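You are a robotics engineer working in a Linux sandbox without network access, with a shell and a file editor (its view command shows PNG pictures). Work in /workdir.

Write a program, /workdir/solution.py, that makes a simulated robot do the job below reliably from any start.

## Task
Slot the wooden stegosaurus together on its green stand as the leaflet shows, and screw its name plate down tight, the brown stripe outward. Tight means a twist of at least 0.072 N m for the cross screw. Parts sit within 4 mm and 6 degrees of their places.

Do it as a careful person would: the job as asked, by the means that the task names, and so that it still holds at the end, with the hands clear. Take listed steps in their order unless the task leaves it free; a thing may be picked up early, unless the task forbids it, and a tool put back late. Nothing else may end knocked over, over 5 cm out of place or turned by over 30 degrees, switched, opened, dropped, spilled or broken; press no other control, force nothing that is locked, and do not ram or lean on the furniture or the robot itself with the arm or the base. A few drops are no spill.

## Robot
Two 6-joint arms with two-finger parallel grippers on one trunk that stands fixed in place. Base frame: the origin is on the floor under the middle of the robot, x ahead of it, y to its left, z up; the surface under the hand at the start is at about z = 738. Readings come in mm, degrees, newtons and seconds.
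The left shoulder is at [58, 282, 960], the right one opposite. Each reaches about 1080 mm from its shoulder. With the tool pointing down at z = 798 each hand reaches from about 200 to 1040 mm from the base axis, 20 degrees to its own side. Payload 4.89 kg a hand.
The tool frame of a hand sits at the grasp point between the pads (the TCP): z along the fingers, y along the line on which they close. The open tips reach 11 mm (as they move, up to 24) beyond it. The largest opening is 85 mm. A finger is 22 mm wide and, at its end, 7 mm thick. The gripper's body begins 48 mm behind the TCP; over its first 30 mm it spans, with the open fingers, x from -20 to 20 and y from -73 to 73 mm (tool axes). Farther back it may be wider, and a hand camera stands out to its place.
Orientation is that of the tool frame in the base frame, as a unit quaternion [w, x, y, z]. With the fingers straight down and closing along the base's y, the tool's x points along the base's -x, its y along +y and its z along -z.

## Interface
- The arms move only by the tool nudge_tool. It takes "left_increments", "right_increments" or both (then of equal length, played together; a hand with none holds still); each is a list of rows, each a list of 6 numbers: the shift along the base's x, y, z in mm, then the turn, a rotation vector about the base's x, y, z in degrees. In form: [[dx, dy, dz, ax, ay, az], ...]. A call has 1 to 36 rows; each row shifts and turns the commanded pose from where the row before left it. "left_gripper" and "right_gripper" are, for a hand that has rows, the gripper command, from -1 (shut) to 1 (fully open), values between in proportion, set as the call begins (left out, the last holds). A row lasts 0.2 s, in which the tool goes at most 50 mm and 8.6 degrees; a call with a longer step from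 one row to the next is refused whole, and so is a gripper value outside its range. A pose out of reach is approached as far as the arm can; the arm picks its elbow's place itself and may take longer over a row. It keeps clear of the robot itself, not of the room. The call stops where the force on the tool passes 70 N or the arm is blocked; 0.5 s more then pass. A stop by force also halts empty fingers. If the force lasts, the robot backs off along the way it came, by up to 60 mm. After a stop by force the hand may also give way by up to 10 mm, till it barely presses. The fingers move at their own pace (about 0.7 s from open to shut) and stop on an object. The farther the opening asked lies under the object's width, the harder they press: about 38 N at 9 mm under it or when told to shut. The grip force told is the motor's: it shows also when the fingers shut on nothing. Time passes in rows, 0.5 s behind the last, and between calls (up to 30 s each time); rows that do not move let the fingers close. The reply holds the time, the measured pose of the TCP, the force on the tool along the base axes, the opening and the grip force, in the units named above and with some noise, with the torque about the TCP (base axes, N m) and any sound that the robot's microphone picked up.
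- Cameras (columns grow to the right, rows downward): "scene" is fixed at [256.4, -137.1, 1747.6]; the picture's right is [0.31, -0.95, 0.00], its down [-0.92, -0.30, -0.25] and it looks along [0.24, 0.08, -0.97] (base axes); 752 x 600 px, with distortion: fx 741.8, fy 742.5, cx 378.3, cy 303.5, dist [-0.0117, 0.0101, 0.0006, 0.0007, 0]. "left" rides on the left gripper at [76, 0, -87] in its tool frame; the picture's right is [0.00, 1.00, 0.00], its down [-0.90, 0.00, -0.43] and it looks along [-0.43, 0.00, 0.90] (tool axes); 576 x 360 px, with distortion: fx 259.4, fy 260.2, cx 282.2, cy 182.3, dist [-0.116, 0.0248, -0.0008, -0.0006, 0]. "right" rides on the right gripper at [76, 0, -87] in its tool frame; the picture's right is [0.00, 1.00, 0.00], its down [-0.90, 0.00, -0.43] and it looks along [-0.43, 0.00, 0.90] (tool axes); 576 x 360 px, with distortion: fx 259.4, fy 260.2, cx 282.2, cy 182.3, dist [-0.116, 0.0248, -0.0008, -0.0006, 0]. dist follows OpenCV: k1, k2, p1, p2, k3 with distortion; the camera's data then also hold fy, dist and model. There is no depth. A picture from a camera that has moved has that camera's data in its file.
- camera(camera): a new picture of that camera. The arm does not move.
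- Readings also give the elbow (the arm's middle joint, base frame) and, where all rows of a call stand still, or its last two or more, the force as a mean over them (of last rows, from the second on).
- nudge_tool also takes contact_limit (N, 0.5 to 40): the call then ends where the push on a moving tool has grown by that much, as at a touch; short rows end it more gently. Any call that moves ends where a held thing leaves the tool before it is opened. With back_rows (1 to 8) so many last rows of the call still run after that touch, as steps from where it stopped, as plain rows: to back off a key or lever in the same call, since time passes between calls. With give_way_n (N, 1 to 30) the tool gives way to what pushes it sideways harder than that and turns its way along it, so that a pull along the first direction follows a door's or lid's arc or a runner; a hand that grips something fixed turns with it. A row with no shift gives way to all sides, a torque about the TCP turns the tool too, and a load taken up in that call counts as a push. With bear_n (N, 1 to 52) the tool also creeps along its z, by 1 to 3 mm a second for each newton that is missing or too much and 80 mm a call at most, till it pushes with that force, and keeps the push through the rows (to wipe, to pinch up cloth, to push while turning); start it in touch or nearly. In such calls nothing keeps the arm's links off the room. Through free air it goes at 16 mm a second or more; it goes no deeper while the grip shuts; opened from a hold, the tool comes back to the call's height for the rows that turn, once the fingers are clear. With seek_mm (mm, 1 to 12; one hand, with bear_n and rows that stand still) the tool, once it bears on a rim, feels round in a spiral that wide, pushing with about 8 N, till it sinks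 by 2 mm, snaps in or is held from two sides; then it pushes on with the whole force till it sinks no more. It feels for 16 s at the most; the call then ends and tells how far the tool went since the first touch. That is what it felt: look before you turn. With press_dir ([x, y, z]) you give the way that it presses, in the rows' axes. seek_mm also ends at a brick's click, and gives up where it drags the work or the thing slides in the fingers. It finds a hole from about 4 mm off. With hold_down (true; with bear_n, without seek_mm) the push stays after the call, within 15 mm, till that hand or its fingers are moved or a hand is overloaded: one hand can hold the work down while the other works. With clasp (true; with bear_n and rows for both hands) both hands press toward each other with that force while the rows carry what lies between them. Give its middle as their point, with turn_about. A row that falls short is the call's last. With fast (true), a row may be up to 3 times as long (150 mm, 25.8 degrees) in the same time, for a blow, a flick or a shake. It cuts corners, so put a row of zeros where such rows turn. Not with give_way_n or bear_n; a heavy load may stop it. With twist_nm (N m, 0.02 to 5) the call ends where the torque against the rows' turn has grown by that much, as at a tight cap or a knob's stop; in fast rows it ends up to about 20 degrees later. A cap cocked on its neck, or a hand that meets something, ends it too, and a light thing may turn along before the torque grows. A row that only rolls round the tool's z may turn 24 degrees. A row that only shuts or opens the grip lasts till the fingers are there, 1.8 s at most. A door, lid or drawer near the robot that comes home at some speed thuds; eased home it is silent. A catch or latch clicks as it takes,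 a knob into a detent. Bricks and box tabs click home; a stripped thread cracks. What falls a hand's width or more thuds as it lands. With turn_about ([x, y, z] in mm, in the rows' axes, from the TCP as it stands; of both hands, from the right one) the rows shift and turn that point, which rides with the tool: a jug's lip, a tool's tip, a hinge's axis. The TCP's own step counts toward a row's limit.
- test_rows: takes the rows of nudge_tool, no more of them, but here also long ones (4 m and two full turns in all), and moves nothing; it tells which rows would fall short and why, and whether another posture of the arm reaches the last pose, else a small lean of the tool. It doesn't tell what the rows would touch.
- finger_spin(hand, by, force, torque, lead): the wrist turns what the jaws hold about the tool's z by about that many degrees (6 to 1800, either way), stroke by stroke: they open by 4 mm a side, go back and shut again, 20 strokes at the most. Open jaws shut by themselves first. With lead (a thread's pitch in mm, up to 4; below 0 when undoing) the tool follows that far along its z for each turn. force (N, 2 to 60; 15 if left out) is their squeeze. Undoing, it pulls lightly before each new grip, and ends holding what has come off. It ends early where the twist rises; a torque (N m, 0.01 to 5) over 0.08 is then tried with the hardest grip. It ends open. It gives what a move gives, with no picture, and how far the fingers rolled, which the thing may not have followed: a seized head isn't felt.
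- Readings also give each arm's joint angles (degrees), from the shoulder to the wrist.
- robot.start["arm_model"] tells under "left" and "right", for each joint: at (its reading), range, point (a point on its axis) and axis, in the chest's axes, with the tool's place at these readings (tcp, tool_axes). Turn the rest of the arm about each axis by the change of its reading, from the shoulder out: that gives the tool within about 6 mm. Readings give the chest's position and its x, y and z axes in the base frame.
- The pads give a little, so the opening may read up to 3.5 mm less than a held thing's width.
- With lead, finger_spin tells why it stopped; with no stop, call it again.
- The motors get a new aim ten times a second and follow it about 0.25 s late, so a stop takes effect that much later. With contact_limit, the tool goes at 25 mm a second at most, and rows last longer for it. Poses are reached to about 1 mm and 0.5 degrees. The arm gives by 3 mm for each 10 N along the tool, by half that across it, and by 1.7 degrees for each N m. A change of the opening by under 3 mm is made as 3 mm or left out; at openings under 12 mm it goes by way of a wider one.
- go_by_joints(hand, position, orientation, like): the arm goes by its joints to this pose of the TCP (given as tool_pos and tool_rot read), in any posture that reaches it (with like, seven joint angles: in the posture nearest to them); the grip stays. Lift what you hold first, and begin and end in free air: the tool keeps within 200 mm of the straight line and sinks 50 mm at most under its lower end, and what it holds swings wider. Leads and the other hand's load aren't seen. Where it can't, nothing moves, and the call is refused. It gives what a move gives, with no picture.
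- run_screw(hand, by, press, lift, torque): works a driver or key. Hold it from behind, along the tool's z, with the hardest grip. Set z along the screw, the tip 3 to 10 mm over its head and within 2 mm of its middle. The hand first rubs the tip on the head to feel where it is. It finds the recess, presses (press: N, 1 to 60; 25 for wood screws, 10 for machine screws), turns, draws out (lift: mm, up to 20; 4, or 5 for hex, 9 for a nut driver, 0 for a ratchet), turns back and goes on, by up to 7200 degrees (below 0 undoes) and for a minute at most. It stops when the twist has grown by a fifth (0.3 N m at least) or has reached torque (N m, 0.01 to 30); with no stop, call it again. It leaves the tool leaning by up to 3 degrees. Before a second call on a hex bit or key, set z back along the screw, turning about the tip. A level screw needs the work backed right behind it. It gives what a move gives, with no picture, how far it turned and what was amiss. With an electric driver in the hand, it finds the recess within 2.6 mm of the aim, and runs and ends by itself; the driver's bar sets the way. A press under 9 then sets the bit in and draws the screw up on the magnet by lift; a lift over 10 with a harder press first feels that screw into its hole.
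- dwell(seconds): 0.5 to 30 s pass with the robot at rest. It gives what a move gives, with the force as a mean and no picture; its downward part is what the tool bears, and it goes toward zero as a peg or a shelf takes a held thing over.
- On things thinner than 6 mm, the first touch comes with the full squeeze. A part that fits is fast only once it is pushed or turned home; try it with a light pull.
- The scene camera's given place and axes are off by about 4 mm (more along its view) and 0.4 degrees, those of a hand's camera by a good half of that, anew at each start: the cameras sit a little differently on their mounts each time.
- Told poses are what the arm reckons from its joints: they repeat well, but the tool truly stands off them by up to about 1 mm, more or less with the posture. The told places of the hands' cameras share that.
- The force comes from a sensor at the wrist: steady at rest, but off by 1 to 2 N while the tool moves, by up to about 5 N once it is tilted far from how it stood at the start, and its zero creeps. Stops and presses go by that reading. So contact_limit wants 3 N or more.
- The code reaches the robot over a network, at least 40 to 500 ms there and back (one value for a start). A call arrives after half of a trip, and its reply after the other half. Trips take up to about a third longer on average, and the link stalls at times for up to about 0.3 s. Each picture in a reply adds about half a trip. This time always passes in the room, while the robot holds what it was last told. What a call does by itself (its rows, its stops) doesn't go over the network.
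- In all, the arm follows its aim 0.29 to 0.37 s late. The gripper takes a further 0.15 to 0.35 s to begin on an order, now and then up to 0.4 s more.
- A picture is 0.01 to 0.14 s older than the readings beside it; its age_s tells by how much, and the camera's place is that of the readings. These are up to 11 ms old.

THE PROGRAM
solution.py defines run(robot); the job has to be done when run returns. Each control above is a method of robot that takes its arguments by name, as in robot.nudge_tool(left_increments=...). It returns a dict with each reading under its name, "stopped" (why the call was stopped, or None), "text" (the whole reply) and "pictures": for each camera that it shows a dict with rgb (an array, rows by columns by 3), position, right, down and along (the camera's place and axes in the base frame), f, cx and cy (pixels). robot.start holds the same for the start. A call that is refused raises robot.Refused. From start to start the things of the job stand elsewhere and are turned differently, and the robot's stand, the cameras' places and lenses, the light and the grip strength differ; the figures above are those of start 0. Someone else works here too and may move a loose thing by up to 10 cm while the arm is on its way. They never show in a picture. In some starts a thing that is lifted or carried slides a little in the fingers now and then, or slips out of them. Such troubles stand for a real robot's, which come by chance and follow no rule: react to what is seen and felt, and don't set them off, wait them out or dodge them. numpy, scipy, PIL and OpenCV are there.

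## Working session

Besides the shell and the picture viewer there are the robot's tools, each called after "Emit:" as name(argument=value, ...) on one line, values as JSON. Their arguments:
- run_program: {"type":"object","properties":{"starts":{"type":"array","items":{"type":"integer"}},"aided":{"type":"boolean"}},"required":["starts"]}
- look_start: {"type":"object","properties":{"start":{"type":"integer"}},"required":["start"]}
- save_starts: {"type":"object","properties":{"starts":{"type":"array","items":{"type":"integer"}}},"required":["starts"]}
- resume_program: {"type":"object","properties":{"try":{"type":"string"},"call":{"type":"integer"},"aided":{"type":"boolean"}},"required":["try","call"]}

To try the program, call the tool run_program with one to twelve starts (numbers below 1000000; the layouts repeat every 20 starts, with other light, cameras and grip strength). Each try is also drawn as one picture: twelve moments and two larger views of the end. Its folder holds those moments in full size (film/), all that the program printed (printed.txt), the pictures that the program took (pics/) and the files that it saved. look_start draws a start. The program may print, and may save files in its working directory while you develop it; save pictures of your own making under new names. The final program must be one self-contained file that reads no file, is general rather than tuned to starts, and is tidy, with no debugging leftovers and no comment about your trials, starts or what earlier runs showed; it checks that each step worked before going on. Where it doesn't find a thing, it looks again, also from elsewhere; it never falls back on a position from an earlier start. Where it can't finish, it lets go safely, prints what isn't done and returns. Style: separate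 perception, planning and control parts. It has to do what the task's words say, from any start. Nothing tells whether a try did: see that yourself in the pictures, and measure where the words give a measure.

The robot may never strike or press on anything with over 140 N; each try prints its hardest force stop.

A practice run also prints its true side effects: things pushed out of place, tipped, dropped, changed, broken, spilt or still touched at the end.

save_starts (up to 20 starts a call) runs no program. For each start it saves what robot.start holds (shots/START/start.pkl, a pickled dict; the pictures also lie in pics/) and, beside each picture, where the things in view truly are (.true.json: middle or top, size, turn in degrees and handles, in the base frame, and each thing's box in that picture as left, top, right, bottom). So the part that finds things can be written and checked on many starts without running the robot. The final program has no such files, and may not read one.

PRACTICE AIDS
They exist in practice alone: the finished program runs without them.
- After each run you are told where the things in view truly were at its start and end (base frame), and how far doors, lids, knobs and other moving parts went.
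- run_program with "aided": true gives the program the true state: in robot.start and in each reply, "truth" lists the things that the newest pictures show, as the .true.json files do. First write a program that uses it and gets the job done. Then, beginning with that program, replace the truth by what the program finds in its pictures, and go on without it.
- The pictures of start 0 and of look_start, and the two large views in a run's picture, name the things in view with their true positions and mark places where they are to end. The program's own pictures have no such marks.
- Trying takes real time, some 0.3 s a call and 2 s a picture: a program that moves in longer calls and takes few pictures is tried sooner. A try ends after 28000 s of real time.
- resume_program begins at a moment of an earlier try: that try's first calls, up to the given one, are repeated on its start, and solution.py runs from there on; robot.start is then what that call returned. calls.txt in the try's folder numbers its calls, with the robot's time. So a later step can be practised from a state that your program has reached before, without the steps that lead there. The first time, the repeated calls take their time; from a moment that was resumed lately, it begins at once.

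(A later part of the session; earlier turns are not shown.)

View /workdir/runs/063_start142/film.png

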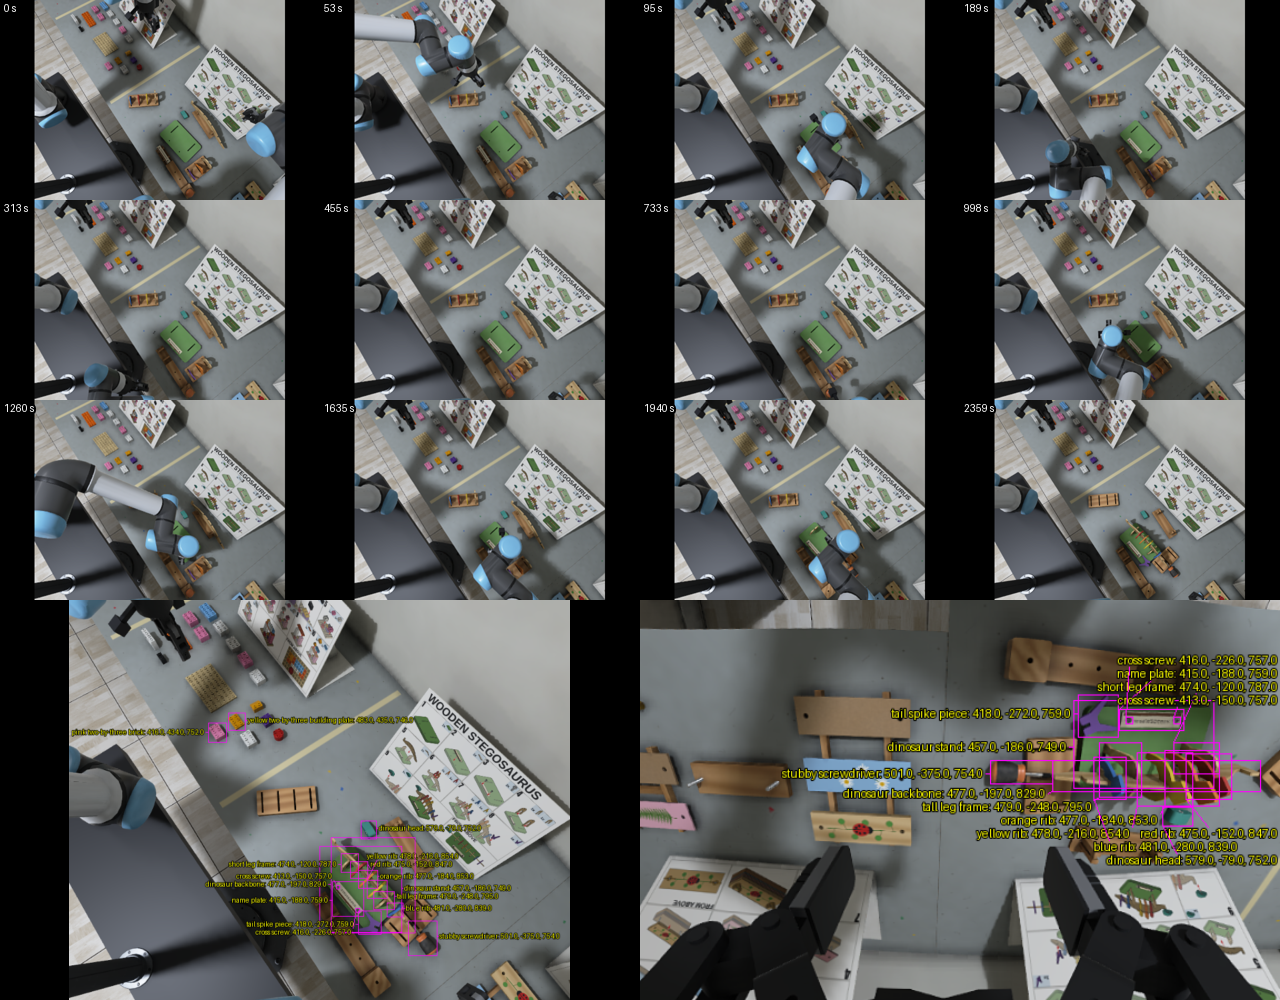

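```bash
cd /workdir/w; cat src/60_job.py src/70_run.py
```

```text
# ======================================================================================
# Control: handling the parts
# ======================================================================================

class Handler:
    """Takes things, passes them from hand to hand and sets them down."""

    def __init__(self, rig, lookout):
        self.rig, self.world, self.lookout = rig, rig.world, lookout
        self.towed, self.fumbled = set(), set()

    @contextlib.contextmanager
    def working_with(self, part):
        """After every second fumble, the part is laid down to be taken anew."""
        try:
            yield
        except Fumble:
            self.fumbled ^= {part}
            if part not in self.fumbled:
                self.unload()
            raise

    def fetch(self, part, goals, rise):
        """Gets the part into a hand that can take it to one of the goals, and gives that last stage."""
        plan = Carry(self.world, part, goals, rise).plan()
        if not plan:
            self.bring_nearer(part, goals, rise)
            plan = Carry(self.world, part, goals, rise).plan()
        if not plan:
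            raise Trouble(f"no hand can take the {part.name} there")
        note("plan", part.name, *[x for s in plan for x in (s.hand.side, s.grip.tool, s.grip.cost)]) #DEV
        self.take(plan[0].hand, part, plan[0].grip)
        if len(plan) > 1:
            self.hand_over(*plan)
        return plan[-1]

    def bring_nearer(self, part, goals, rise):
        if any(arm.load is part for arm in self.rig.arms):
            self.unload()
            raise Missing(part)
        stage = stopover(self.world, part, goals, rise)
        if stage:
            note("stopover", stage.hand.side, stage.grip.tool, stage.pose) #DEV
            self.take(stage.hand, part, stage.grip)
            self.set_down(stage.hand, stage.pose)
        elif part.base:
            self.tow(part.root)
        elif hold := Carry(self.world, part, goals, rise).any_hold():
            note("any hold", hold[0].side, hold[1].tool) #DEV
            self.take(hold[0], part, hold[1])
            self.unload()
        elif drag := dragging(self.world, part):
            note("drag", drag[0].side, drag[1], drag[2]) #DEV
            self.drag(part, *drag)
        self.lookout.locate(part.name)

    def drag(self, part, arm, pose, stroke):
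        arm.set_fingers(0)
        self.rig.make_room(arm, part.middle)
        self.rig.travel(arm, pose @ shift(z=-Carry.LIFT))
        part.lost = True
        if not arm.settle(pose @ shift(z=-8), pose[:3, 2]) and arm.feel(pose @ shift(z=12), 1.0, 3.0):
            arm.bear(5.0, stroke)
        arm.move(arm.pose @ shift(z=-Carry.LIFT), step=10.0)

    def tow(self, holder):
        stage = holder.name == "backbone rest" and holder not in self.towed and towing(self.world, self.lookout.locate(holder.name))
        if stage:
            self.seize(stage.hand, holder, stage.grip, 10)
            self.towed.add(holder)
            stage.hand.load = None
            start = stage.hand.pose
            stage.hand.feel(shift(*stage.pose[:3, 3] - holder.pose[:3, 3]) @ start, 3.0, 8.0)
            self.world.move(holder, stage.hand.pose @ inverse(start) @ holder.pose)
            stage.hand.let_go()
            stage.hand.move(raised(stage.hand.pose @ shift(z=-15), 15))

    def seize(self, arm, part, grip, hover=Carry.LIFT):
        """Grips a part where it is. Where that fails on a loose one, the place is noted."""
        tool = part.pose @ grip.tool
        try:
            self.hover_over(arm, part, poised(tool, hover), grip.opening)
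            if not self.close_in(arm, part, grip, unit((tool - poised(tool, 1))[:3, 3])):
                raise Missing(part)
        except Trouble:
            if not part.base and part.shape is not SHAPES["screw"]:
                self.world.misses.append((part, tool))
            raise

    def hover_over(self, arm, part, pose, opening):
        _TAG[0] = "take " + part.name #DEV
        self.rig.make_room(arm, part.middle)
        arm.set_fingers(opening)
        self.rig.travel(arm, pose)
        before = part.pose #DEV
        score = refit(part, [self.rig.picture(arm)], self.world)
        note("hover", part.name, score, part.pose, inverse(before) @ part.pose); note_truth(part.name) #DEV
        if score < 0.7 * LIKELY:
            raise Missing(part)

    @staticmethod
    def close_in(arm, part, grip, way):
        """Brings the open fingers round the part along this way, shuts them and tells whether they hold it."""
        def past(distance):
            return shift(*distance * way) @ part.pose @ grip.tool

        if arm.settle(past(-2.5 * grip.low), way):
            return False
        if grip.low:
            climb = (grip.opening - grip.width) / 2 * abs(arm.pose[2, 1])
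            advance = max(0.0, finger_reach(grip.width) - finger_reach(grip.opening) - climb) + (0.2 if grip.width == SHANK else 0.8)
            if arm.feel(past(advance + 3.5), 1.0, 3.0):
                note("low", (arm.pose - past(advance))[:3, 3] @ way) #DEV
                part.pose = shift(*way * ((arm.pose - past(advance))[:3, 3] @ way)) @ part.pose
            arm.follow([past(0)])
        return arm.grasp(part, grip)

    def take(self, arm, part, grip):
        """Grips a part and lifts it, unless it is caught in crossed notches, where it is better worked in than pulled out."""
        if arm.load is part:
            return
        grip.tried_by.append(arm)
        base, helper, seat = part.base, self.world.other(arm), SEATS[part.name]
        fast = part.root.name == "stand" and seat.bite >= SOCKET_DEPTH
        self.seize(arm, part, grip)
        if fast and seat.depth > seat.bite and seat.has_caught(self.world, part):
            return
        if fast and not self.rig.steady(helper, part):
            part.base = base
            arm.let_go()
            raise Trouble(f"the work can't be held while the {part.name} is pulled out")
        if not base and (way := Room(self.world, arm).way_from_under()):
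            note("from under", way[0][:3, 3] - arm.pose[:3, 3]) #DEV
            arm.move(*way, step=6.0)
        else:
            arm.move(raised(arm.pose, 16), step=4.0)
            arm.lift(Carry.LIFT - 16)
        helper.unpin()

    def hand_over(self, first, second):
        giver, taker, part = first.hand, second.hand, first.hand.load
        _TAG[0] = "pass " + part.name #DEV
        self.rig.travel(giver, first.pose @ inverse(giver.hold))
        taker.set_fingers(second.grip.opening)
        self.rig.travel(taker, part.pose @ second.grip.tool @ shift(z=-Carry.STAND_OFF))
        sight_offer(giver, self.rig.picture(giver), self.rig.picture(taker), self.world)
        if not self.close_in(taker, part, second.grip, taker.pose[:3, 2]):
            taker.set_fingers(second.grip.opening)
            taker.move(taker.pose @ shift(z=-Carry.STAND_OFF), step=10.0)
            raise Fumble(f"the {part.name} didn't pass to the {taker.side} hand")
        giver.let_go()
        giver.move(giver.pose @ shift(z=-Carry.STAND_OFF), step=10.0)
        self.rig.park(giver)

    def set_down(self, arm, pose):
        """Lowers the load till it touches the table at about this pose."""
        tool = pose @ inverse(arm.hold)
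        self.rig.travel(arm, raised(tool, Carry.LIFT))
        if not arm.feel(raised(tool, 4)):
            arm.feel(raised(tool, -15), 1.0, 3.0)
        arm.load.lost = True
        arm.let_go()
        arm.lift()

    def unload(self):
        """Lays what the hands hold on the bare table."""
        for arm in self.rig.arms:
            for spot in free_spots(self.world, arm.load, 25) if arm.load else ():
                part, room = arm.load, Room(self.world, arm, alone=True)
                poses = [pointing_down(spot, yaw) @ arm.hold for yaw in range(-150, 151, 30)]
                poses = [raised(pose, spot[2] - apply(pose, part.shape.cloud)[:, 2].min()) for pose in poses]
                free = [pose for pose in poses if room.clearance(raised(pose, 10) @ inverse(arm.hold)) > 7]
                if free:
                    self.set_down(arm, free[0])
                    break

    def straighten(self, part, jammed=None):
        """Takes a part that sits askew by its top and sets it right, and a jammed one under it too; tells whether a hand got at it."""
        base, goal = part.base, rightful_pose(self.world, part.name)
        plan = Carry(self.world, part, [goal], Carry.LIFT).direct()
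        if not plan:
            return False
        arm, helper = plan[0].hand, self.world.other(plan[0].hand)
        self.seize(arm, part, plan[0].grip)
        part.base, free_force = base, arm.force
        pinned = jammed and self.rig.steady(helper, jammed)
        tool = raised(rightful_pose(self.world, part.name), -0.5) @ inverse(arm.hold)

        def is_down():
            return (arm.pose - tool)[2, 3] < 2

        for corner in (raised(tool, max(0.0, (arm.pose - tool)[2, 3] - 2)), tool):
            arm.feel(corner, 0.5, 8.0)
        if pinned and not is_down():
            arm.rub(part.root.pose[:3, 0], 7.0, free_force, is_down)
        arm.let_go()
        arm.lift()
        helper.unpin()
        return True

    def press_home(self, part):
        """Pushes on a part that stands too high in its seat."""
        _TAG[0] = "press " + part.name #DEV
        levers = part.name in OVERHANGING
        middle = part.root.pose[1, 3] * levers
        for arm in sorted(self.rig.free_arms(), key=lambda arm: -arm.outward * (part.pose[1, 3] - middle)):
            helper = self.world.other(arm)
            self.rig.make_room(arm, part.middle)
            if levers:
                self.rig.park(arm)
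                arm.set_fingers(0)
                arm.bound = next((pose for _, pose in pressing_ways(Room(self.world, arm, alone=True), part)), None)
            force = 16.0 if not levers or self.rig.steady(helper, part) else 5.0
            arm.bound = None
            pressed = self.rig.bear_on(arm, part, force)
            arm.unpin()
            helper.unpin()
            if pressed:
                return


# ======================================================================================
# The job
# ======================================================================================

class Job:
    """Works through the leaflet's steps, and through each one again until it has worked."""

    SCREWS = ("screw 1", "screw 2")
    RIBS = ("red rib", "orange rib", "yellow rib", "blue rib")
    WOODWORK = ("short legs", "tall legs", "backbone", *RIBS, "tail spikes", "head")
    ATTEMPTS = 12
    ATTEMPTS = 6 #DEV

    def __init__(self, robot):
        self.rig = Rig(robot)
        self.world, self.lookout = self.rig.world, Lookout(self.rig)
        self.handler = Handler(self.rig, self.lookout)
        self.steps = [("survey", "kit"), ("fit", "name plate"), *itertools.product(("find", "fit", "tighten"), self.SCREWS),
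                      ("put back", "screwdriver"), ("reach", "backbone"), *itertools.product(("fit", "check"), self.WOODWORK),
                      *[("straighten", rib) for rib in self.RIBS]]
        self.actions = {"survey": lambda _: self.lookout.survey(), "find": self.lookout.locate, "fit": self.fit, "put back": self.fit,
                        "tighten": self.tighten, "reach": self.get_in_reach, "check": self.check, "straighten": self.straighten}
        self.inspected, self.jammed, self.driver_as_found = False, None, None

    def do(self):
        while self.steps and self.persist(*self.steps[0]):
            self.steps.pop(0)
        for action in (self.handler.unload, *[functools.partial(self.rig.park, arm) for arm in self.rig.arms * 2]):
            with contextlib.suppress(Trouble):
                action()
        self.steps = self.steps[:1] #DEV
        print("Not done: " + ", ".join(map(" ".join, self.steps)) if self.steps else "All done.")

    def persist(self, verb, name):
        """Repeats a step till it works, and tells whether it did. A fit with too little to go by raises a ValueError."""
        for _ in range(self.ATTEMPTS):
            try:
                note("STEP", verb, name) #DEV
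                self.actions[verb](name)
                return True
            except (Trouble, ValueError) as trouble:
                note("TROUBLE", trouble, "" if isinstance(trouble, Trouble) else traceback.format_exc()) #DEV
                reason = trouble
                self.rig.back_off()
        print(f"Couldn't {verb} the {name}: {reason}.")
        return False

    def fit(self, name):
        seat = SEATS[name]
        self.lookout.locate(self.lookout.locate(seat.base).root.name)
        for mate in seat.mates:
            self.fit(mate)
        part = self.lookout.locate(name)
        if part.base is not self.world.bodies[seat.base] or not self.is_in_line(part) or part is self.jammed:
            self.inspected, self.jammed = False, None
            if any(arm.load not in (None, part) for arm in self.rig.arms):
                self.handler.unload()
            with self.handler.working_with(part):
                stage = self.handler.fetch(part, self.goals_of(part), seat.rise)
                FITTINGS.get(name, RibFitting)(self.rig, stage.hand, seat, stage.pose).do()
        if name in self.WOODWORK and seat.height(self.world, part) > 2:
            self.press_home(part)
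        if not self.is_in_line(part):
            raise Trouble(f"the {name} doesn't sit right")

    def goals_of(self, part):
        """The poses that the part may end in; the screwdriver is to be turned as it was, if that can be done."""
        seat = SEATS[part.name]
        if part.name == "screwdriver":
            former = [seat.nearest(self.world, self.driver_as_found)]
            if Carry(self.world, part, former, seat.rise).direct():
                return former
        return seat.goals(self.world)

    def press_home(self, part):
        """A part that doesn't yield to a push is jammed. It is fitted anew or, if others rest on it, set right by way of them."""
        seat = SEATS[part.name]
        self.inspected = False
        self.handler.press_home(part)
        riders = [other for other in self.world.group(part.root)[1:] if part.name in SEATS[other.name].mates]
        self.lookout.inspect([*map(self.world.bodies.get, seat.mates), part, *riders])
        if part.lost or seat.height(self.world, part) > 3:
            self.jammed = None if part.lost or riders else part
            for rider in [body for first in riders for body in self.world.group(first)]:
                if self.lookout.locate(rider.name).base and self.handler.straighten(rider, part):
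                    break
            raise Trouble(f"the {part.name} isn't home")

    def is_in_line(self, part):
        seat = SEATS[part.name]
        if part.name != "name plate" or any(body.name in self.SCREWS for body in self.world.group(part.root)):
            return seat.has_entered(self.world, part)
        holes = np.array([(-HOLE_X, 0, 0), (HOLE_X, 0, 0)])
        return norm((apply(part.pose, holes) - apply(seat.nearest(self.world, part), holes))[:, :2]).max() < 2.2

    def tighten(self, name):
        self.lookout.locate("stand")
        screw, driver = self.world.bodies[name], self.lookout.locate("screwdriver")
        self.driver_as_found = self.driver_as_found or copy.copy(driver)
        if screw.lost or not screw.base or any(arm.load is driver and Tightening.has_slid(arm) for arm in self.rig.arms):
            self.fit("screwdriver")
            self.fit(name)
        seat = Tightening.seat_on(screw)
        with self.handler.working_with(driver):
            stage = self.handler.fetch(driver, seat.goals(self.world), seat.rise)
            Tightening(self.rig, stage.hand, screw, stage.pose).do()

    def get_in_reach(self, name):
        """Draws the holder of a part that is too far off nearer, while nothing on the stand is in the way of that."""
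        seat, part = SEATS[name], self.lookout.locate(name)
        if not Carry(self.world, part, seat.goals(self.world), seat.rise).plan():
            self.handler.tow(part.root)

    def inspect(self):
        if not self.inspected:
            self.lookout.inspect([self.world.bodies[part] for part in self.WOODWORK if self.world.bodies[part].root.name == "stand"])
            self.inspected = True

    def check(self, name):
        self.inspect()
        self.fit(name)

    def straighten(self, name):
        self.check(name)
        rib = self.world.bodies[name]
        points = np.array([(0, 0, 0), rib.shape.middle])
        if norm(apply(rib.pose, points) - apply(rightful_pose(self.world, name), points)).max() > 2:
            self.inspected = False
            self.handler.straighten(rib)
            self.check(name)


def run(robot):
    Job(robot).do()
```

```bash
cd /workdir/w; cat src/47_plan.py
```

```text
class Grip:
    """A way to hold a part: the tool's pose in the part's frame.

    A low one has the tips just short of what bears the part; in a rough one the part turns as it likes.
    """

    def __init__(self, tool, width, cost=0.0, low=False, rough=False):
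        self.tool, self.width, self.cost, self.low, self.rough = tool, width, cost, low, rough
        self.opening = float(round(width + (5 if width == SCREW_HEAD else 13)))
        self.tried_by = []

    def holds_at(self, width):
        return width > 1.5 and (width < self.width + 9 if self.rough else abs(width - self.width) < 4)


def pinches(spot, approach, closing, width, cost=0.0, rolls=(0,), beyond=8.0, low=False):
    """Grips whose tips reach so far beyond a spot, rolled about it, with the camera on either side."""
    closing, grips = np.array(closing, float), []
    for roll, side in itertools.product(sorted({*rolls, *np.negative(rolls)}), (1, -1)):
        way = turn(*closing * roll)[:3, :3] @ approach
        tool = frame(spot + way * (beyond - finger_reach(width)), way, side * closing)
        grips.append(Grip(tool, width, cost + abs(roll) / 15, low))
    return grips


def rim_pinches(shape, normal):
    """Grips on a flat part from its sides and from below, for when it has fallen and leans on something."""
    grips = []
    for angle in range(70, 300, 20):
        way = turn(*normal * angle)[:3, :3] @ -UP
        depths = shape.points @ way
        grips += pinches(shape.points[depths < depths.min() + 3].mean(0), way, normal, BOARD, 3, beyond=14)
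    return grips


@functools.cache
def grips_of(name):
    x, y, _ = np.eye(3)
    shape, rolls, grips = shape_of(name), (0, 12, 24, 36, 46), []
    top = shape.box.high[2]
    if name == "backbone":
        for along in (14, -16, 46, -46, 80):
            spot = (along, 0, np.interp(along, list(BACK_LINE), list(BACK_LINE.values())) - 15)
            grips += pinches(spot, -UP, y, BOARD, abs(along - 14) / 25, rolls)
        for side in (y, -y):
            grips += pinches((14, 0, 56.6), side, UP, 45.5, 2, (0, 18), beyond=1.8, low=True)
        grips += rim_pinches(shape, y)
    elif name in RACKED:
        if name == "tail spikes":
            spots = [(0, 0, 31), (0, 16, 33), (0, -16, 33), (0, 19, 38), (0, -19, 38)]
        else:
            spots = [(0, 0, top - depth) for depth in ((14,) if name.endswith("legs") else (13, 10, 7))]
        for spot in spots:
            grips += pinches(spot, -UP, x, BOARD, norm(np.subtract(spot, spots[0])) / 6, rolls)
        width = 2 * shape.points[shape.points[:, 2] < 9, 1].max()
        for side in (x, -x):
            grips += pinches((0, 0, 4), side, y, width, 2, (0, 18, 34), beyond=1.8, low=True)
        grips += rim_pinches(shape, x)
    elif name == "head":
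        for way, height in ((-UP, 13), (UP, 4), (x, 13), (-x, 13)):
            grips += pinches((4, 0, height), way, y, 22, 0, rolls[:4])
        grips += pinches((17, 0, 7), -x, y, 22, 3, rolls[2:4], beyond=5) + pinches((-6, 0, 11), -UP, y, 22, 3, rolls[:3], beyond=6)
        for way in (-UP, y, -y):
            grips += pinches((0, 0, 8), way, x, 46, 3, rolls[:3], beyond=4)
    elif name == "name plate":
        for way, along in itertools.product((-UP, UP), (0, 30, -30)):
            grips += pinches((along, 0, PLATE_HEIGHT / 2), way, y, 22, abs(along) / 10, beyond=2.2, low=True)
            grips += pinches((along, 0, PLATE_HEIGHT / 2) - 6.5 * way, way, y, 22, 3 + abs(along) / 10, (45,), beyond=0)
    elif name == "screwdriver":
        for closing in (x, y):
            grips += pinches((0, 0, 70), -UP, closing, 33)
            for way in (np.cross(closing, UP), np.cross(UP, closing)):
                grips += pinches((0, 0, 44), way, closing, 26.5, 3, beyond=7)
    else:
        lying = inverse(lying_screw([0, 0, 0], 0))
        for yaw in (0, 180):
            grips.append(Grip(lying @ pointing_down([11.5, 0, finger_reach(SHANK) - 2.5], yaw), SHANK, yaw / 120, low=True))
        slants = ((0, 0, 2.5), (6, 0, 2.5), (-6, 0, 2.5), (-5, 22, 0.3), (5, -22, 0.3), (-9.2, 42, 2), (9.2, -42, 2))
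        for yaw, (offset, roll, beyond) in itertools.product(range(0, 360, 30), slants):
            tool = pointing_down([-3, 0, 0], yaw, roll) @ shift(offset, 0, beyond - finger_reach(12))
            grips.append(Grip(lying @ tool, 12.0, 2 + abs(heading(yaw)[1]) + abs(offset) / 6 + abs(roll) / 20, True, True))
        for grip in pinches((0, 0, SHANK_LENGTH - 3.5), UP, y, SHANK, rolls=(46,), beyond=0):
            grips.append(Grip(grip.tool @ shift(-FINGER_WIDTH / 2 * np.sign(grip.tool[2, 0])), SHANK, grip.cost))
        grips += pinches((0, 0, SHANK_LENGTH), -UP, y, SCREW_HEAD, beyond=0.9)
    return sorted(grips, key=lambda grip: grip.cost)


def limb_pinch(skin, tips):
    """For finger tips at a pose on a part's skin: the pose between the sides of the limb there, its width and its unevenness."""
    x, y, z = apply(inverse(tips), skin).T
    lane = np.sort(np.r_[0, y[(np.abs(x) < FINGER_WIDTH / 2 + 3) & (z < 1.5)]])
    first, last = next(run[[0, -1]] for run in np.split(lane, np.flatnonzero(np.diff(lane) > 22) + 1) if run[-1] >= 0)
    limb = np.c_[x, y, z][(first <= y) & (y <= last) & (np.abs(x) < FINGER_WIDTH / 2 - 1) & (z < -1.5)]
    if len(limb) < 4:
        return tips, 0.0, np.inf
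    one, other = (limb[np.abs(limb[:, 1] - side) < 0.8].mean(0) for side in (limb[:, 1].min(), limb[:, 1].max()))
    width = other[1] - one[1]
    return tips @ shift(y=(one[1] + other[1]) / 2), width, last - first - width + 10 * norm((other - one)[::2]) / (width + 10)


def rough_grips(part):
    """Grips from above on any limb of a part as it lies; those on even limbs near its middle cost least."""
    skin, grips = apply(part.pose, np.vstack([part.shape.points, part.shape.faces])), []
    skin = skin[np.argsort(skin[:, 2])]
    spots = skin[np.unique(np.round(skin / max(12, part.shape.radius / 8)), axis=0, return_index=True)[1]]
    for spot, yaw, lean in itertools.product(spots, range(0, 180, 15), (0, 22, -22, 42, -42)):
        tips = pointing_down(spot + 0.7 * UP, yaw, lean)
        tips, width, unevenness = limb_pinch(skin, tips @ shift(FINGER_WIDTH / 2 * np.sign(round(tips[2, 0], 2))))
        if unevenness < 4 and 3 < width < 66:
            tool, lever = tips @ shift(z=-finger_reach(width)), abs((skin.mean(0) - tips[:3, 3]) @ heading(yaw))
            grip = Grip(inverse(part.pose) @ tool, width, 3 + unevenness + lever / 20 + abs(lean) / 15, True, True)
            if all(block.distance(apply(inverse(tool), skin)).min() > 1 for block in hand_blocks(grip.opening)):
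                grips += [grip, Grip(grip.tool @ turn(z=180), width, grip.cost, True, True)]
    return grips


@dataclasses.dataclass
class Seat:
    """Where a part belongs: on which body, and at what pose on it, which it may take with any of the turns.

    The part meets its fit depth above that pose, and has to come straight down from rise above it, past its mates.
    Once there it has some play along and about its axes, at the height of its joint.
    """

    base: str
    pose: np.ndarray
    depth: float
    rise: float
    play: tuple
    joint: float = 0.0
    turns: tuple = (0, 180)
    mates: tuple = ()

    @property
    def bite(self):
        """The height from which the part is fast in every direction: crossed notches are so only half way in."""
        return min(self.depth, NOTCH_DEPTH)

    def goals(self, world):
        return [world.bodies[self.base].pose @ self.pose @ turn(z=yaw) for yaw in self.turns]

    def nearest(self, world, part):
        goal = min(self.goals(world), key=lambda pose: gap(pose, part.pose)[1])
        return frame(goal[:3, 3], goal[:3, 2], part.pose[:3, 1]) if self.turns == ANY_WAY else goal

    def is_ready(self, world):
        base = world.bodies.get(self.base)
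        return bool(base) and (base.name not in SEATS or base.root.name == "stand")

    def has_entered(self, world, part):
        miss = inverse(self.nearest(world, part)) @ part.pose
        x, y, z = apply(miss, self.joint * UP) - self.joint * UP
        return np.hypot(x, y) < 5 and -7 < z < self.depth + 1 and miss[2, 2] > 0.98 and miss[0, 0] > 0.98

    def has_caught(self, world, part):
        miss = (inverse(self.nearest(world, part)) @ part.pose)[:3, 3]
        return miss[2] < self.depth - 5 and norm(miss[:2]) < 15

    def height(self, world, part):
        """How far the part stands above its place, at the worse of its joints."""
        joints = np.array([(x, 0, self.joint) for x in ((-SLOT_X, SLOT_X) if part.name == "backbone" else (0,))])
        return float((apply(inverse(self.nearest(world, part)) @ part.pose, joints) - joints)[:, 2].max())


def screw_seat(along):
    """A screw's seat is where it comes to its thread."""
    depth = SHANK_LENGTH - THREAD_DEPTH
    return Seat("stand", shift(along, HOLE_Y, PLATE_HEIGHT - depth), depth, 24, (0.4, 0.4, 2, 2, 2, 0), 3, ANY_WAY, ("name plate",))


def leg_seat(along):
    return Seat("stand", shift(along, SLOT_Y, -SLOT_DEPTH), SLOT_DEPTH, SLOT_DEPTH + 16, (0.3, 0.4, 0.6, 0.3, 1.5, 0.3), 6)


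def rib_seat(name, along):
    points = SHAPES[name].points
    joint = points[np.abs(points[:, 1]) < 2, 2].min()
    pose = shift(along, 0, BACK_LINE[along] - NOTCH_DEPTH - joint)
    return Seat("backbone", pose, 2 * NOTCH_DEPTH, joint + 26, (1, 1, 1, 2, 2, 2.5), joint, mates=("backbone",))


ANY_WAY, TOW, TAIL_START = tuple(range(0, 360, 45)), 40.0, 7.5
SEATS = {
    "name plate": Seat("stand", shift(0, HOLE_Y), 0, 45, (1, 1, 0.2, 0, 0, 1), turns=(0,)),
    "screw 1": screw_seat(-HOLE_X),
    "screw 2": screw_seat(HOLE_X),
    "screwdriver": Seat("fittings stand", shift(DRIVER_X, 0, DRIVER_FLOOR), 32, 48, (1, 1, 1, 2, 2, 10), 15, ANY_WAY),
    "short legs": leg_seat(-SLOT_X),
    "tall legs": leg_seat(SLOT_X),
    "backbone": Seat("stand", shift(0, SLOT_Y, 32.4), 2 * NOTCH_DEPTH, 40, (1.6, 0.4, 0.7, 1.5, 0.4, 0.3), 36, (0,),
                     ("short legs", "tall legs")),
    "red rib": rib_seat("red rib", -32),
    "orange rib": rib_seat("orange rib", 0),
    "yellow rib": rib_seat("yellow rib", 32),
    "blue rib": rib_seat("blue rib", 96),
    "tail spikes": rib_seat("tail spikes", 130),
    "head": Seat("backbone", shift(NECK_X - SOCKET_X, 0, NECK_TOP - SOCKET_DEPTH), SOCKET_DEPTH, SOCKET_DEPTH + 16,
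                 (1, 1, 1, 2, 2, 2), 6, (0,), ("backbone",)),
}

# What is held down while a part is forced, if not the stand. A push on the overhanging ones levers the backbone up.
OVERHANGING = {"blue rib": ("orange rib", "red rib"), "tail spikes": ("orange rib", "red rib"), "head": ("orange rib", "yellow rib")}
ANCHORS = {**dict.fromkeys(("red rib", "orange rib", "yellow rib"), ("backbone", "stand")), **OVERHANGING}


def rightful_pose(world, name):
    """Where a part belongs on the stand, with none of the joints' play taken up."""
    if name not in SEATS:
        return world.bodies[name].pose
    seat = SEATS[name]
    return rightful_pose(world, seat.base) @ inverse(world.bodies[seat.base].pose) @ seat.nearest(world, world.bodies[name])


def poised(tool, height):
    """The pose that much higher from which the open fingers come down to this one without drifting toward either pad."""
    way = UP - tool[2, 1] * tool[:3, 1]
    return shift(*height * way / way[2]) @ tool


def access_cost(room, grip, pose, rise):
    """What it costs to have the open hand at a grip on a part at this pose, and to go up from there."""
    tool = pose @ grip.tool
    if tool[2, 2] > (-0.9 if grip.low and grip.width == SHANK else -0.66):
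        return np.inf
    corners = apply(tool, [(side * FINGER_WIDTH / 2, 0, finger_reach(grip.width)) for side in (1, -1)])
    if corners[:, 2].min() < room.world.table + (-1.5 if grip.low else 0.5):
        return np.inf
    least = np.inf
    for height in (2, rise / 3, rise):
        least = min(least, room.clearance(poised(tool, height), grip.opening, loaded=False))
        if least < 0.8:
            return np.inf
    joints = room.hand.chain.solve(poised(tool, rise))
    strain = ramp(joints[2], 70, 0) + ramp(abs(joints[5]), 140, 170) + 3 * ramp(-room.hand.outward * tool[1, 3], 220, 450)
    return 0.4 * max(0.0, 6 - least) + abs(joints[5]) / 200 + strain


class Stage:
    """One hand's share in carrying a part: with this grip, it takes the part to that pose."""

    def __init__(self, hand, grip, pose):
        self.hand, self.grip, self.pose = hand, grip, pose


class Carry:
    """Plans how a part gets from where it is to one of some goals: in one hand, or from hand to hand."""

    LIFT, STAND_OFF = 40.0, 40.0

    def __init__(self, world, part, goals, rise):
        self.world, self.part, self.goals, self.rise = world, part, goals, rise
        self.rooms = {hand: Room(world, hand, without=[part], alone=True) for hand in world.hands}
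        self.options = [(hand, grip) for grip in grips_of(part.name) for hand in world.hands]
        held = [(hand, Grip(inverse(hand.hold), hand.width)) for hand in world.hands if hand.load is part]
        self.firsts = held or self.options
        self.taking, self.putting = functools.cache(self._taking), functools.cache(self._putting)

    def _taking(self, hand, grip):
        if hand.load is self.part:
            return 0.0
        if sum(part is self.part and gap(tool, part.pose @ grip.tool)[0] < 16 for part, tool in self.world.misses) > 1:
            return np.inf
        doubt = 0.5 * grip.tried_by.count(hand) ** 2 + 0.2 * sum(other.tried_by.count(hand) for other in grips_of(self.part.name)) ** 2
        return access_cost(self.rooms[hand], grip, self.part.pose, self.LIFT) + doubt

    def _putting(self, hand, grip):
        short = TAIL_START * (self.part.name == "tail spikes")
        costs = [access_cost(self.rooms[hand], grip, raised(goal, short), self.rise) for goal in self.goals]
        goal = self.goals[int(np.argmin(costs))]
        crosses = hand.outward * (goal[1, 3] - self.world.bodies["stand"].pose[1, 3]) < 0
        return min(costs) + 4 * (crosses and self.part.name in OVERHANGING), goal

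    def plan(self):
        return self.direct() or self.passed_on()

    def direct(self):
        best, least = None, np.inf
        for hand, grip in self.firsts:
            if grip.cost < least and grip.cost + self.taking(hand, grip) < least:
                cost, goal = self.putting(hand, grip)
                cost += grip.cost + self.taking(hand, grip)
                best, least = ([Stage(hand, grip, goal)], cost) if cost < least else (best, least)
        return best

    def any_hold(self):
        """The hand and the grip with which the part is best taken, whatever comes after; or None."""
        best, least = None, np.inf
        for grip in sorted(grips_of(self.part.name) + rough_grips(self.part), key=lambda grip: grip.cost):
            for hand in self.world.hands:
                if grip.cost < least and grip.cost + self.taking(hand, grip) < least:
                    best, least = (hand, grip), grip.cost + self.taking(hand, grip)
        return best

    def passed_on(self):
        takers = [(hand, grip) for hand, grip in self.firsts if not grip.rough and self.taking(hand, grip) < np.inf]
        pairs = [(a[1].cost + b[1].cost + self.taking(*a) + self.putting(*b)[0], *a, *b)
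                 for a in takers for b in self.options if a[0] is not b[0] and self.putting(*b)[0] < np.inf]
        fitting = (pair for pair in sorted(pairs, key=lambda pair: pair[0]) if self._fit_together(pair[2], pair[4]))
        for _, giver, first, taker, second in itertools.islice(fitting, 150):
            meeting = self._meeting(giver, first, taker, second)
            if meeting is not None:
                return [Stage(giver, first, meeting), Stage(taker, second, self.putting(taker, second)[1])]
        return None

    @staticmethod
    def _fit_together(first, second):
        """Whether both hands can be on the part at once."""
        if not 60 < angle_between(first.tool[:3, 2], second.tool[:3, 2]) < 132:
            return False
        ones, others = (hand_blocks(grip.opening) + hand_blocks(float(round(grip.width)))[:2] for grip in (first, second))
        points = apply(inverse(second.tool) @ first.tool, np.vstack([block.skin(5) for block in ones]))
        return all(block.distance(points).min() > 1.1 for block in others)

    def _meeting(self, giver, first, taker, second):
        """A pose of the part, low over the table if it may be, at which both hands lean in to it from their sides."""
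        a, b = first.tool[:3, 2], second.tool[:3, 2]
        in_part = frame((first.tool[:3, 3] + second.tool[:3, 3]) / 2, a + b, giver.outward * (b - a))
        x, y, _ = self.world.bodies["stand"].middle
        for back, height, share, pitch in itertools.product((0, 100, 220), (130, 190, 260), (0.7, 0), (0, 25)):
            pose = pointing_down([max(x - back, 430), share * y, self.world.table + height], 0, pitch) @ inverse(in_part)
            tools = {giver: pose @ first.tool, taker: pose @ second.tool}
            if all(self.rooms[hand].clearance(tools[hand] @ shift(z=-off), grip.opening, loaded=False) > Room.MARGIN + 6
                   for hand, grip in ((giver, first), (taker, second)) for off in (0, self.STAND_OFF)):
                links = [np.vstack(hand.limbs(hand.chain.solve(tool))) for hand, tool in tools.items()]
                cloud = apply(pose, self.part.shape.cloud[::5])
                free = min(cdist(cloud, self.rooms[giver].balls[:, :3]).min(), cloud[:, 2].min() - self.world.table)
                if cdist(*links).min() > 2 * Hand.LINK_RADIUS + 40 and free > 35:
                    return pose
        return None


def free_spots(world, part, room_needed):
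    """Places on the table, amid the things that are known on it, with that much room round them; the handiest first."""
    others = [body for body in world.besides(part) if body.name != "leaflet"]
    hull = cv2.convexHull(np.float32(np.vstack([body.cloud for body in others])[:, :2]))
    clouds = np.vstack([body.cloud for body in world.besides(part)])
    spots = apply(world.bench, [(x, y, 0) for x in range(-300, 301, 20) for y in range(-400, 401, 20)])
    spots = spots[[cv2.pointPolygonTest(hull, (float(x), float(y)), True) > 10 for x, y, _ in spots]]
    room = cdist(spots[:, :2], clouds[:, :2]).min(1)
    costs = norm(spots[:, :2] - (520, 0)) - 3 * np.minimum(room, room_needed + 40)
    chosen = []
    for i in np.argsort(costs):
        if room[i] > room_needed and all(norm(spots[i] - other) > 60 for other in chosen):
            chosen.append(spots[i])
    return chosen


def stopover(world, part, goals, rise):
    """The stage that sets a part down, as it lies but for its yaw, where it can be taken on from; or None."""
    lying = shift(*-part.middle[:2], -part.cloud[:, 2].min()) @ part.pose
    poses = (shift(*spot) @ turn(z=yaw) @ lying for spot in free_spots(world, part, part.shape.radius + 15)[:5] for yaw in ANY_WAY)
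    handy = (pose for pose in poses if Carry(world, Body(part.name, part.shape, pose), goals, rise).plan())
    goals_between = list(itertools.islice(handy, 14))
    plan = goals_between and Carry(world, part, goals_between, Carry.LIFT).direct()
    return plan[0] if plan else None


def towing(world, holder):
    """The stage that draws the backbone's rest a little nearer by one of its posts, or None."""
    x = np.eye(3)[0]
    grips = [grip for along, height in ((SLOT_X, 46), (-SLOT_X, 30)) for across in (14, -14)
             for grip in pinches((along, across, height), -UP, x, 12, rolls=(46,), beyond=3)]
    best, least = None, np.inf
    for hand in world.hands:
        room = Room(world, hand, without=[holder], alone=True)
        goal = shift(*TOW * unit((hand.chain.points[0] - holder.middle) * (1, 1, 0))) @ holder.pose
        for grip in grips:
            cost = grip.cost + access_cost(room, grip, holder.pose, 10) + access_cost(room, grip, goal, 10)
            best, least = (Stage(hand, grip, goal), cost) if cost < least else (best, least)
    return best


def pressing_spots(world, part):
    """The places at which a part can be pushed down, on whatever is topmost there; the better ones first."""
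    places = {"stand": [(0, -15), (0, 45), (0, HOLE_Y), *itertools.product((-62, 62), (-40,)), *itertools.product((-86, 86), (-15, 46))],
              "backbone": [(x, 0) for x in (0, -32, 32, 50, -50, 62, -62)], "head": [(SOCKET_X, 0)]}.get(part.name, [(0, 0)])
    cloud = apply(inverse(part.pose), np.vstack([body.cloud for body in world.group(part.root)]))
    return [apply(part.pose, (*place, cloud[norm(cloud[:, :2] - place) < 8, 2].max())) for place in places]


def finger_on(spot, pose):
    """The pose, shifted so that the lowest edge of the shut fingers is at the spot."""
    edge = np.r_[np.clip(-5 * pose[2, :2], -1, 1) * (10, 6), finger_reach(0)]
    return shift(*spot - apply(pose, edge)) @ pose


def pressing_ways(room, part):
    """Straight ways of the shut hand, each from free air to just over a place at which it can push the part down."""
    if part.name == "tail spikes":
        between = [frame(apply(part.pose, (43 + finger_reach(0)) * UP), -UP, side * part.pose[:3, 0]) for side in (1, -1)]
        yield from ((raised(pose, 50), pose) for pose in between if room.is_free(raised(pose, 50), pose, 3))
    slants = [(0, 0), (12, 0), *itertools.product((24, 40, 54, 66), (0, 40, -40, 80, -80, 130, -130))]
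    for spot, (lean, swing) in itertools.product(pressing_spots(room.world, part), slants):
        away = bearing(spot - room.world.other(room.hand).pose[:3, 3]) + swing
        tilt = turn(*lean * heading(away + 90))
        poses = [finger_on(spot + 10 * UP, tilt @ pointing_down(spot, away + yaw)) for yaw in range(0, 360, 90 if lean else 30)]
        for pose in sorted(poses, key=lambda pose: gap(pose, room.hand.pose)[1]):
            if room.clearance(pose) > 6:
                for entry in (raised(pose, 25), raised(pose @ shift(z=-60), 10), raised(pose @ shift(z=-130), 10)):
                    if room.clearance(entry) > Room.MARGIN + 4 and room.is_free(entry, pose, 6):
                        yield entry, pose


def dragging(world, part):
    """For a fallen part that no grip fits: a hand, where its shut fingers press on it, and the stroke that draws it out; or None."""
    def crowding(stroke):
        gaps = np.array([cdist(cloud[::4] + share * stroke + 3 * UP, others).min() for share in np.linspace(0.2, 1, 8)])
        return np.maximum(5 - gaps, 0).sum() - np.minimum(cdist((cloud[::4] + stroke)[:, :2], others[:, :2]).min(1), 50).mean() / 3

    cloud, others = part.cloud, np.vstack([body.cloud for body in world.besides(part)])
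    tops = cloud[[point[2] > cloud[norm((cloud - point)[:, :2]) < 14, 2].max() - 4 for point in cloud]]
    spots = tops[np.unique(np.round(tops / 12), axis=0, return_index=True)[1]]
    rooms = {hand: Room(world, hand, without=[part], alone=True) for hand in world.hands}
    tilts = [turn()] + [turn(*lean * heading(swing)) for lean in (22, 42) for swing in range(0, 360, 60)]
    for stroke in sorted((TOW * heading(yaw) for yaw in range(0, 360, 20)), key=crowding)[:4]:
        for tilt, spot, yaw, hand in itertools.product(tilts, spots[np.argsort(-spots @ stroke)[:8]], ANY_WAY, world.hands):
            pose = finger_on(spot, tilt @ pointing_down(spot, yaw))
            if all(rooms[hand].clearance(shift(*share * stroke) @ pose @ shift(z=-back), 0) > 1.5
                   for share, back in itertools.product((0, 0.5, 1), (2, 20, Carry.LIFT))):
                return hand, pose, stroke
    return None
```

```bash
cd /workdir; grep -n "run_screw\|go_by" runs/063_start142/calls.txt | cut -c1-200; ls runs/063_start142/pics | grep png | tr '\n' ' ' | cut -c1-4500; cat runs/063_start142/pics/100_*.json | head -30
```

```text
449:449 1444.1 s run_screw
471:471 1532.3 s run_screw
478:478 1569.2 s run_screw
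491:491 1634.7 s run_screw
498:498 1703.5 s run_screw
505:505 1748.0 s run_screw
000_left.png 000_right.png 000_scene.png 006_left.png 009_left.png 011_left.png 014_left.png 016_left.png 019_left.png 030_left.png 032_left.png 034_left.png 037_left.png 041_right.png 044_right.png 046_right.png 049_right.png 051_right.png 054_right.png 065_right.png 067_right.png 069_right.png 072_right.png 077_left.png 089_left.png 092_left.png 100_left.png 104_right.png 109_right.png 111_right.png 114_right.png 117_right.png 119_right.png 122_right.png 124_right.png 126_right.png 129_right.png 132_right.png 134_right.png 137_right.png 139_right.png 141_right.png 144_right.png 147_right.png 150_right.png 152_right.png 154_right.png 157_right.png 159_right.png 161_right.png 164_right.png 168_right.png 171_right.png 173_right.png 176_right.png 178_right.png 180_right.png 184_left.png 186_left.png 188_left.png 190_left.png 192_left.png 195_right.png 198_right.png 200_right.png 202_right.png 204_right.png 206_right.png 208_right.png 210_right.png 213_right.png 215_right.png 217_right.png 220_right.png 222_right.png 224_right.png 227_left.png 229_left.png 231_left.png 234_right.png 237_right.png 239_right.png 242_left.png 244_left.png 246_left.png 249_left.png 251_left.png 254_right.png 256_right.png 258_right.png 260_right.png 262_right.png 264_right.png 267_left.png 272_right.png 274_right.png 276_right.png 280_right.png 282_right.png 284_right.png 286_right.png 289_left.png 291_left.png 294_left.png 296_left.png 298_left.png 301_right.png 303_right.png 305_right.png 307_right.png 309_right.png 311_left.png 313_left.png 315_left.png 319_left.png 321_left.png 323_left.png 325_left.png 327_left.png 329_left.png 332_right.png 334_right.png 336_right.png 338_left.png 344_left.png 346_left.png 349_left.png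 351_left.png 353_left.png 356_right.png 358_right.png 360_right.png 362_right.png 364_right.png 366_right.png 368_right.png 370_right.png 374_right.png 386_right.png 388_right.png 390_right.png 392_right.png 394_right.png 396_right.png 401_left.png 412_left.png 413_right.png 421_right.png 423_right.png 440_right.png 443_right.png 454_right.png 455_left.png 463_left.png 465_left.png 482_left.png 486_right.png 495_left.png 496_right.png 498_right.png 499_left.png 517_left.png 518_right.png 519_left.png 521_right.png 522_left.png 531_right.png 539_left.png 540_right.png 542_right.png 543_left.png 552_right.png 559_right.png 568_left.png 569_right.png 571_right.png 572_left.png 579_right.png 580_left.png 584_right.png 587_right.png 589_right.png 591_right.png 593_right.png 595_right.png 597_right.png 600_right.png 609_left.png 610_right.png 612_right.png 613_left.png 623_right.png 624_left.png 627_right.png 635_left.png 636_right.png 638_right.png 639_left.png 651_right.png 653_right.png 661_left.png 662_right.png 664_right.png 665_left.png 670_right.png 671_left.png 673_right.png 674_left.png 678_right.png 679_left.png 682_right.png 690_left.png 691_right.png 693_right.png 694_left.png 705_right.png 706_left.png 709_right.png 717_left.png 718_right.png 720_right.png 721_left.png 728_right.png 729_left.png 732_right.png 740_left.png 741_right.png 743_right.png 744_left.png 752_right.png 753_left.png 756_right.png 764_left.png 765_right.png 767_right.png 768_left.png 770_right.png 776_right.png 788_left.png 789_right.png 790_left.png 
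{"position": [422.7, -100.9, 906.8], "right": [0.9982, 0.0611, 0.0004], "down": [0.0546, -0.8966, 0.4393], "along": [0.0272, -0.4385, -0.8983], "f": 259.4, "cx": 282.2, "cy": 182.3, "fy": 260.2, "dist": [-0.116, 0.0248, -0.0008, -0.0006, 0], "model": "radial", "age_s": 0.044}
```

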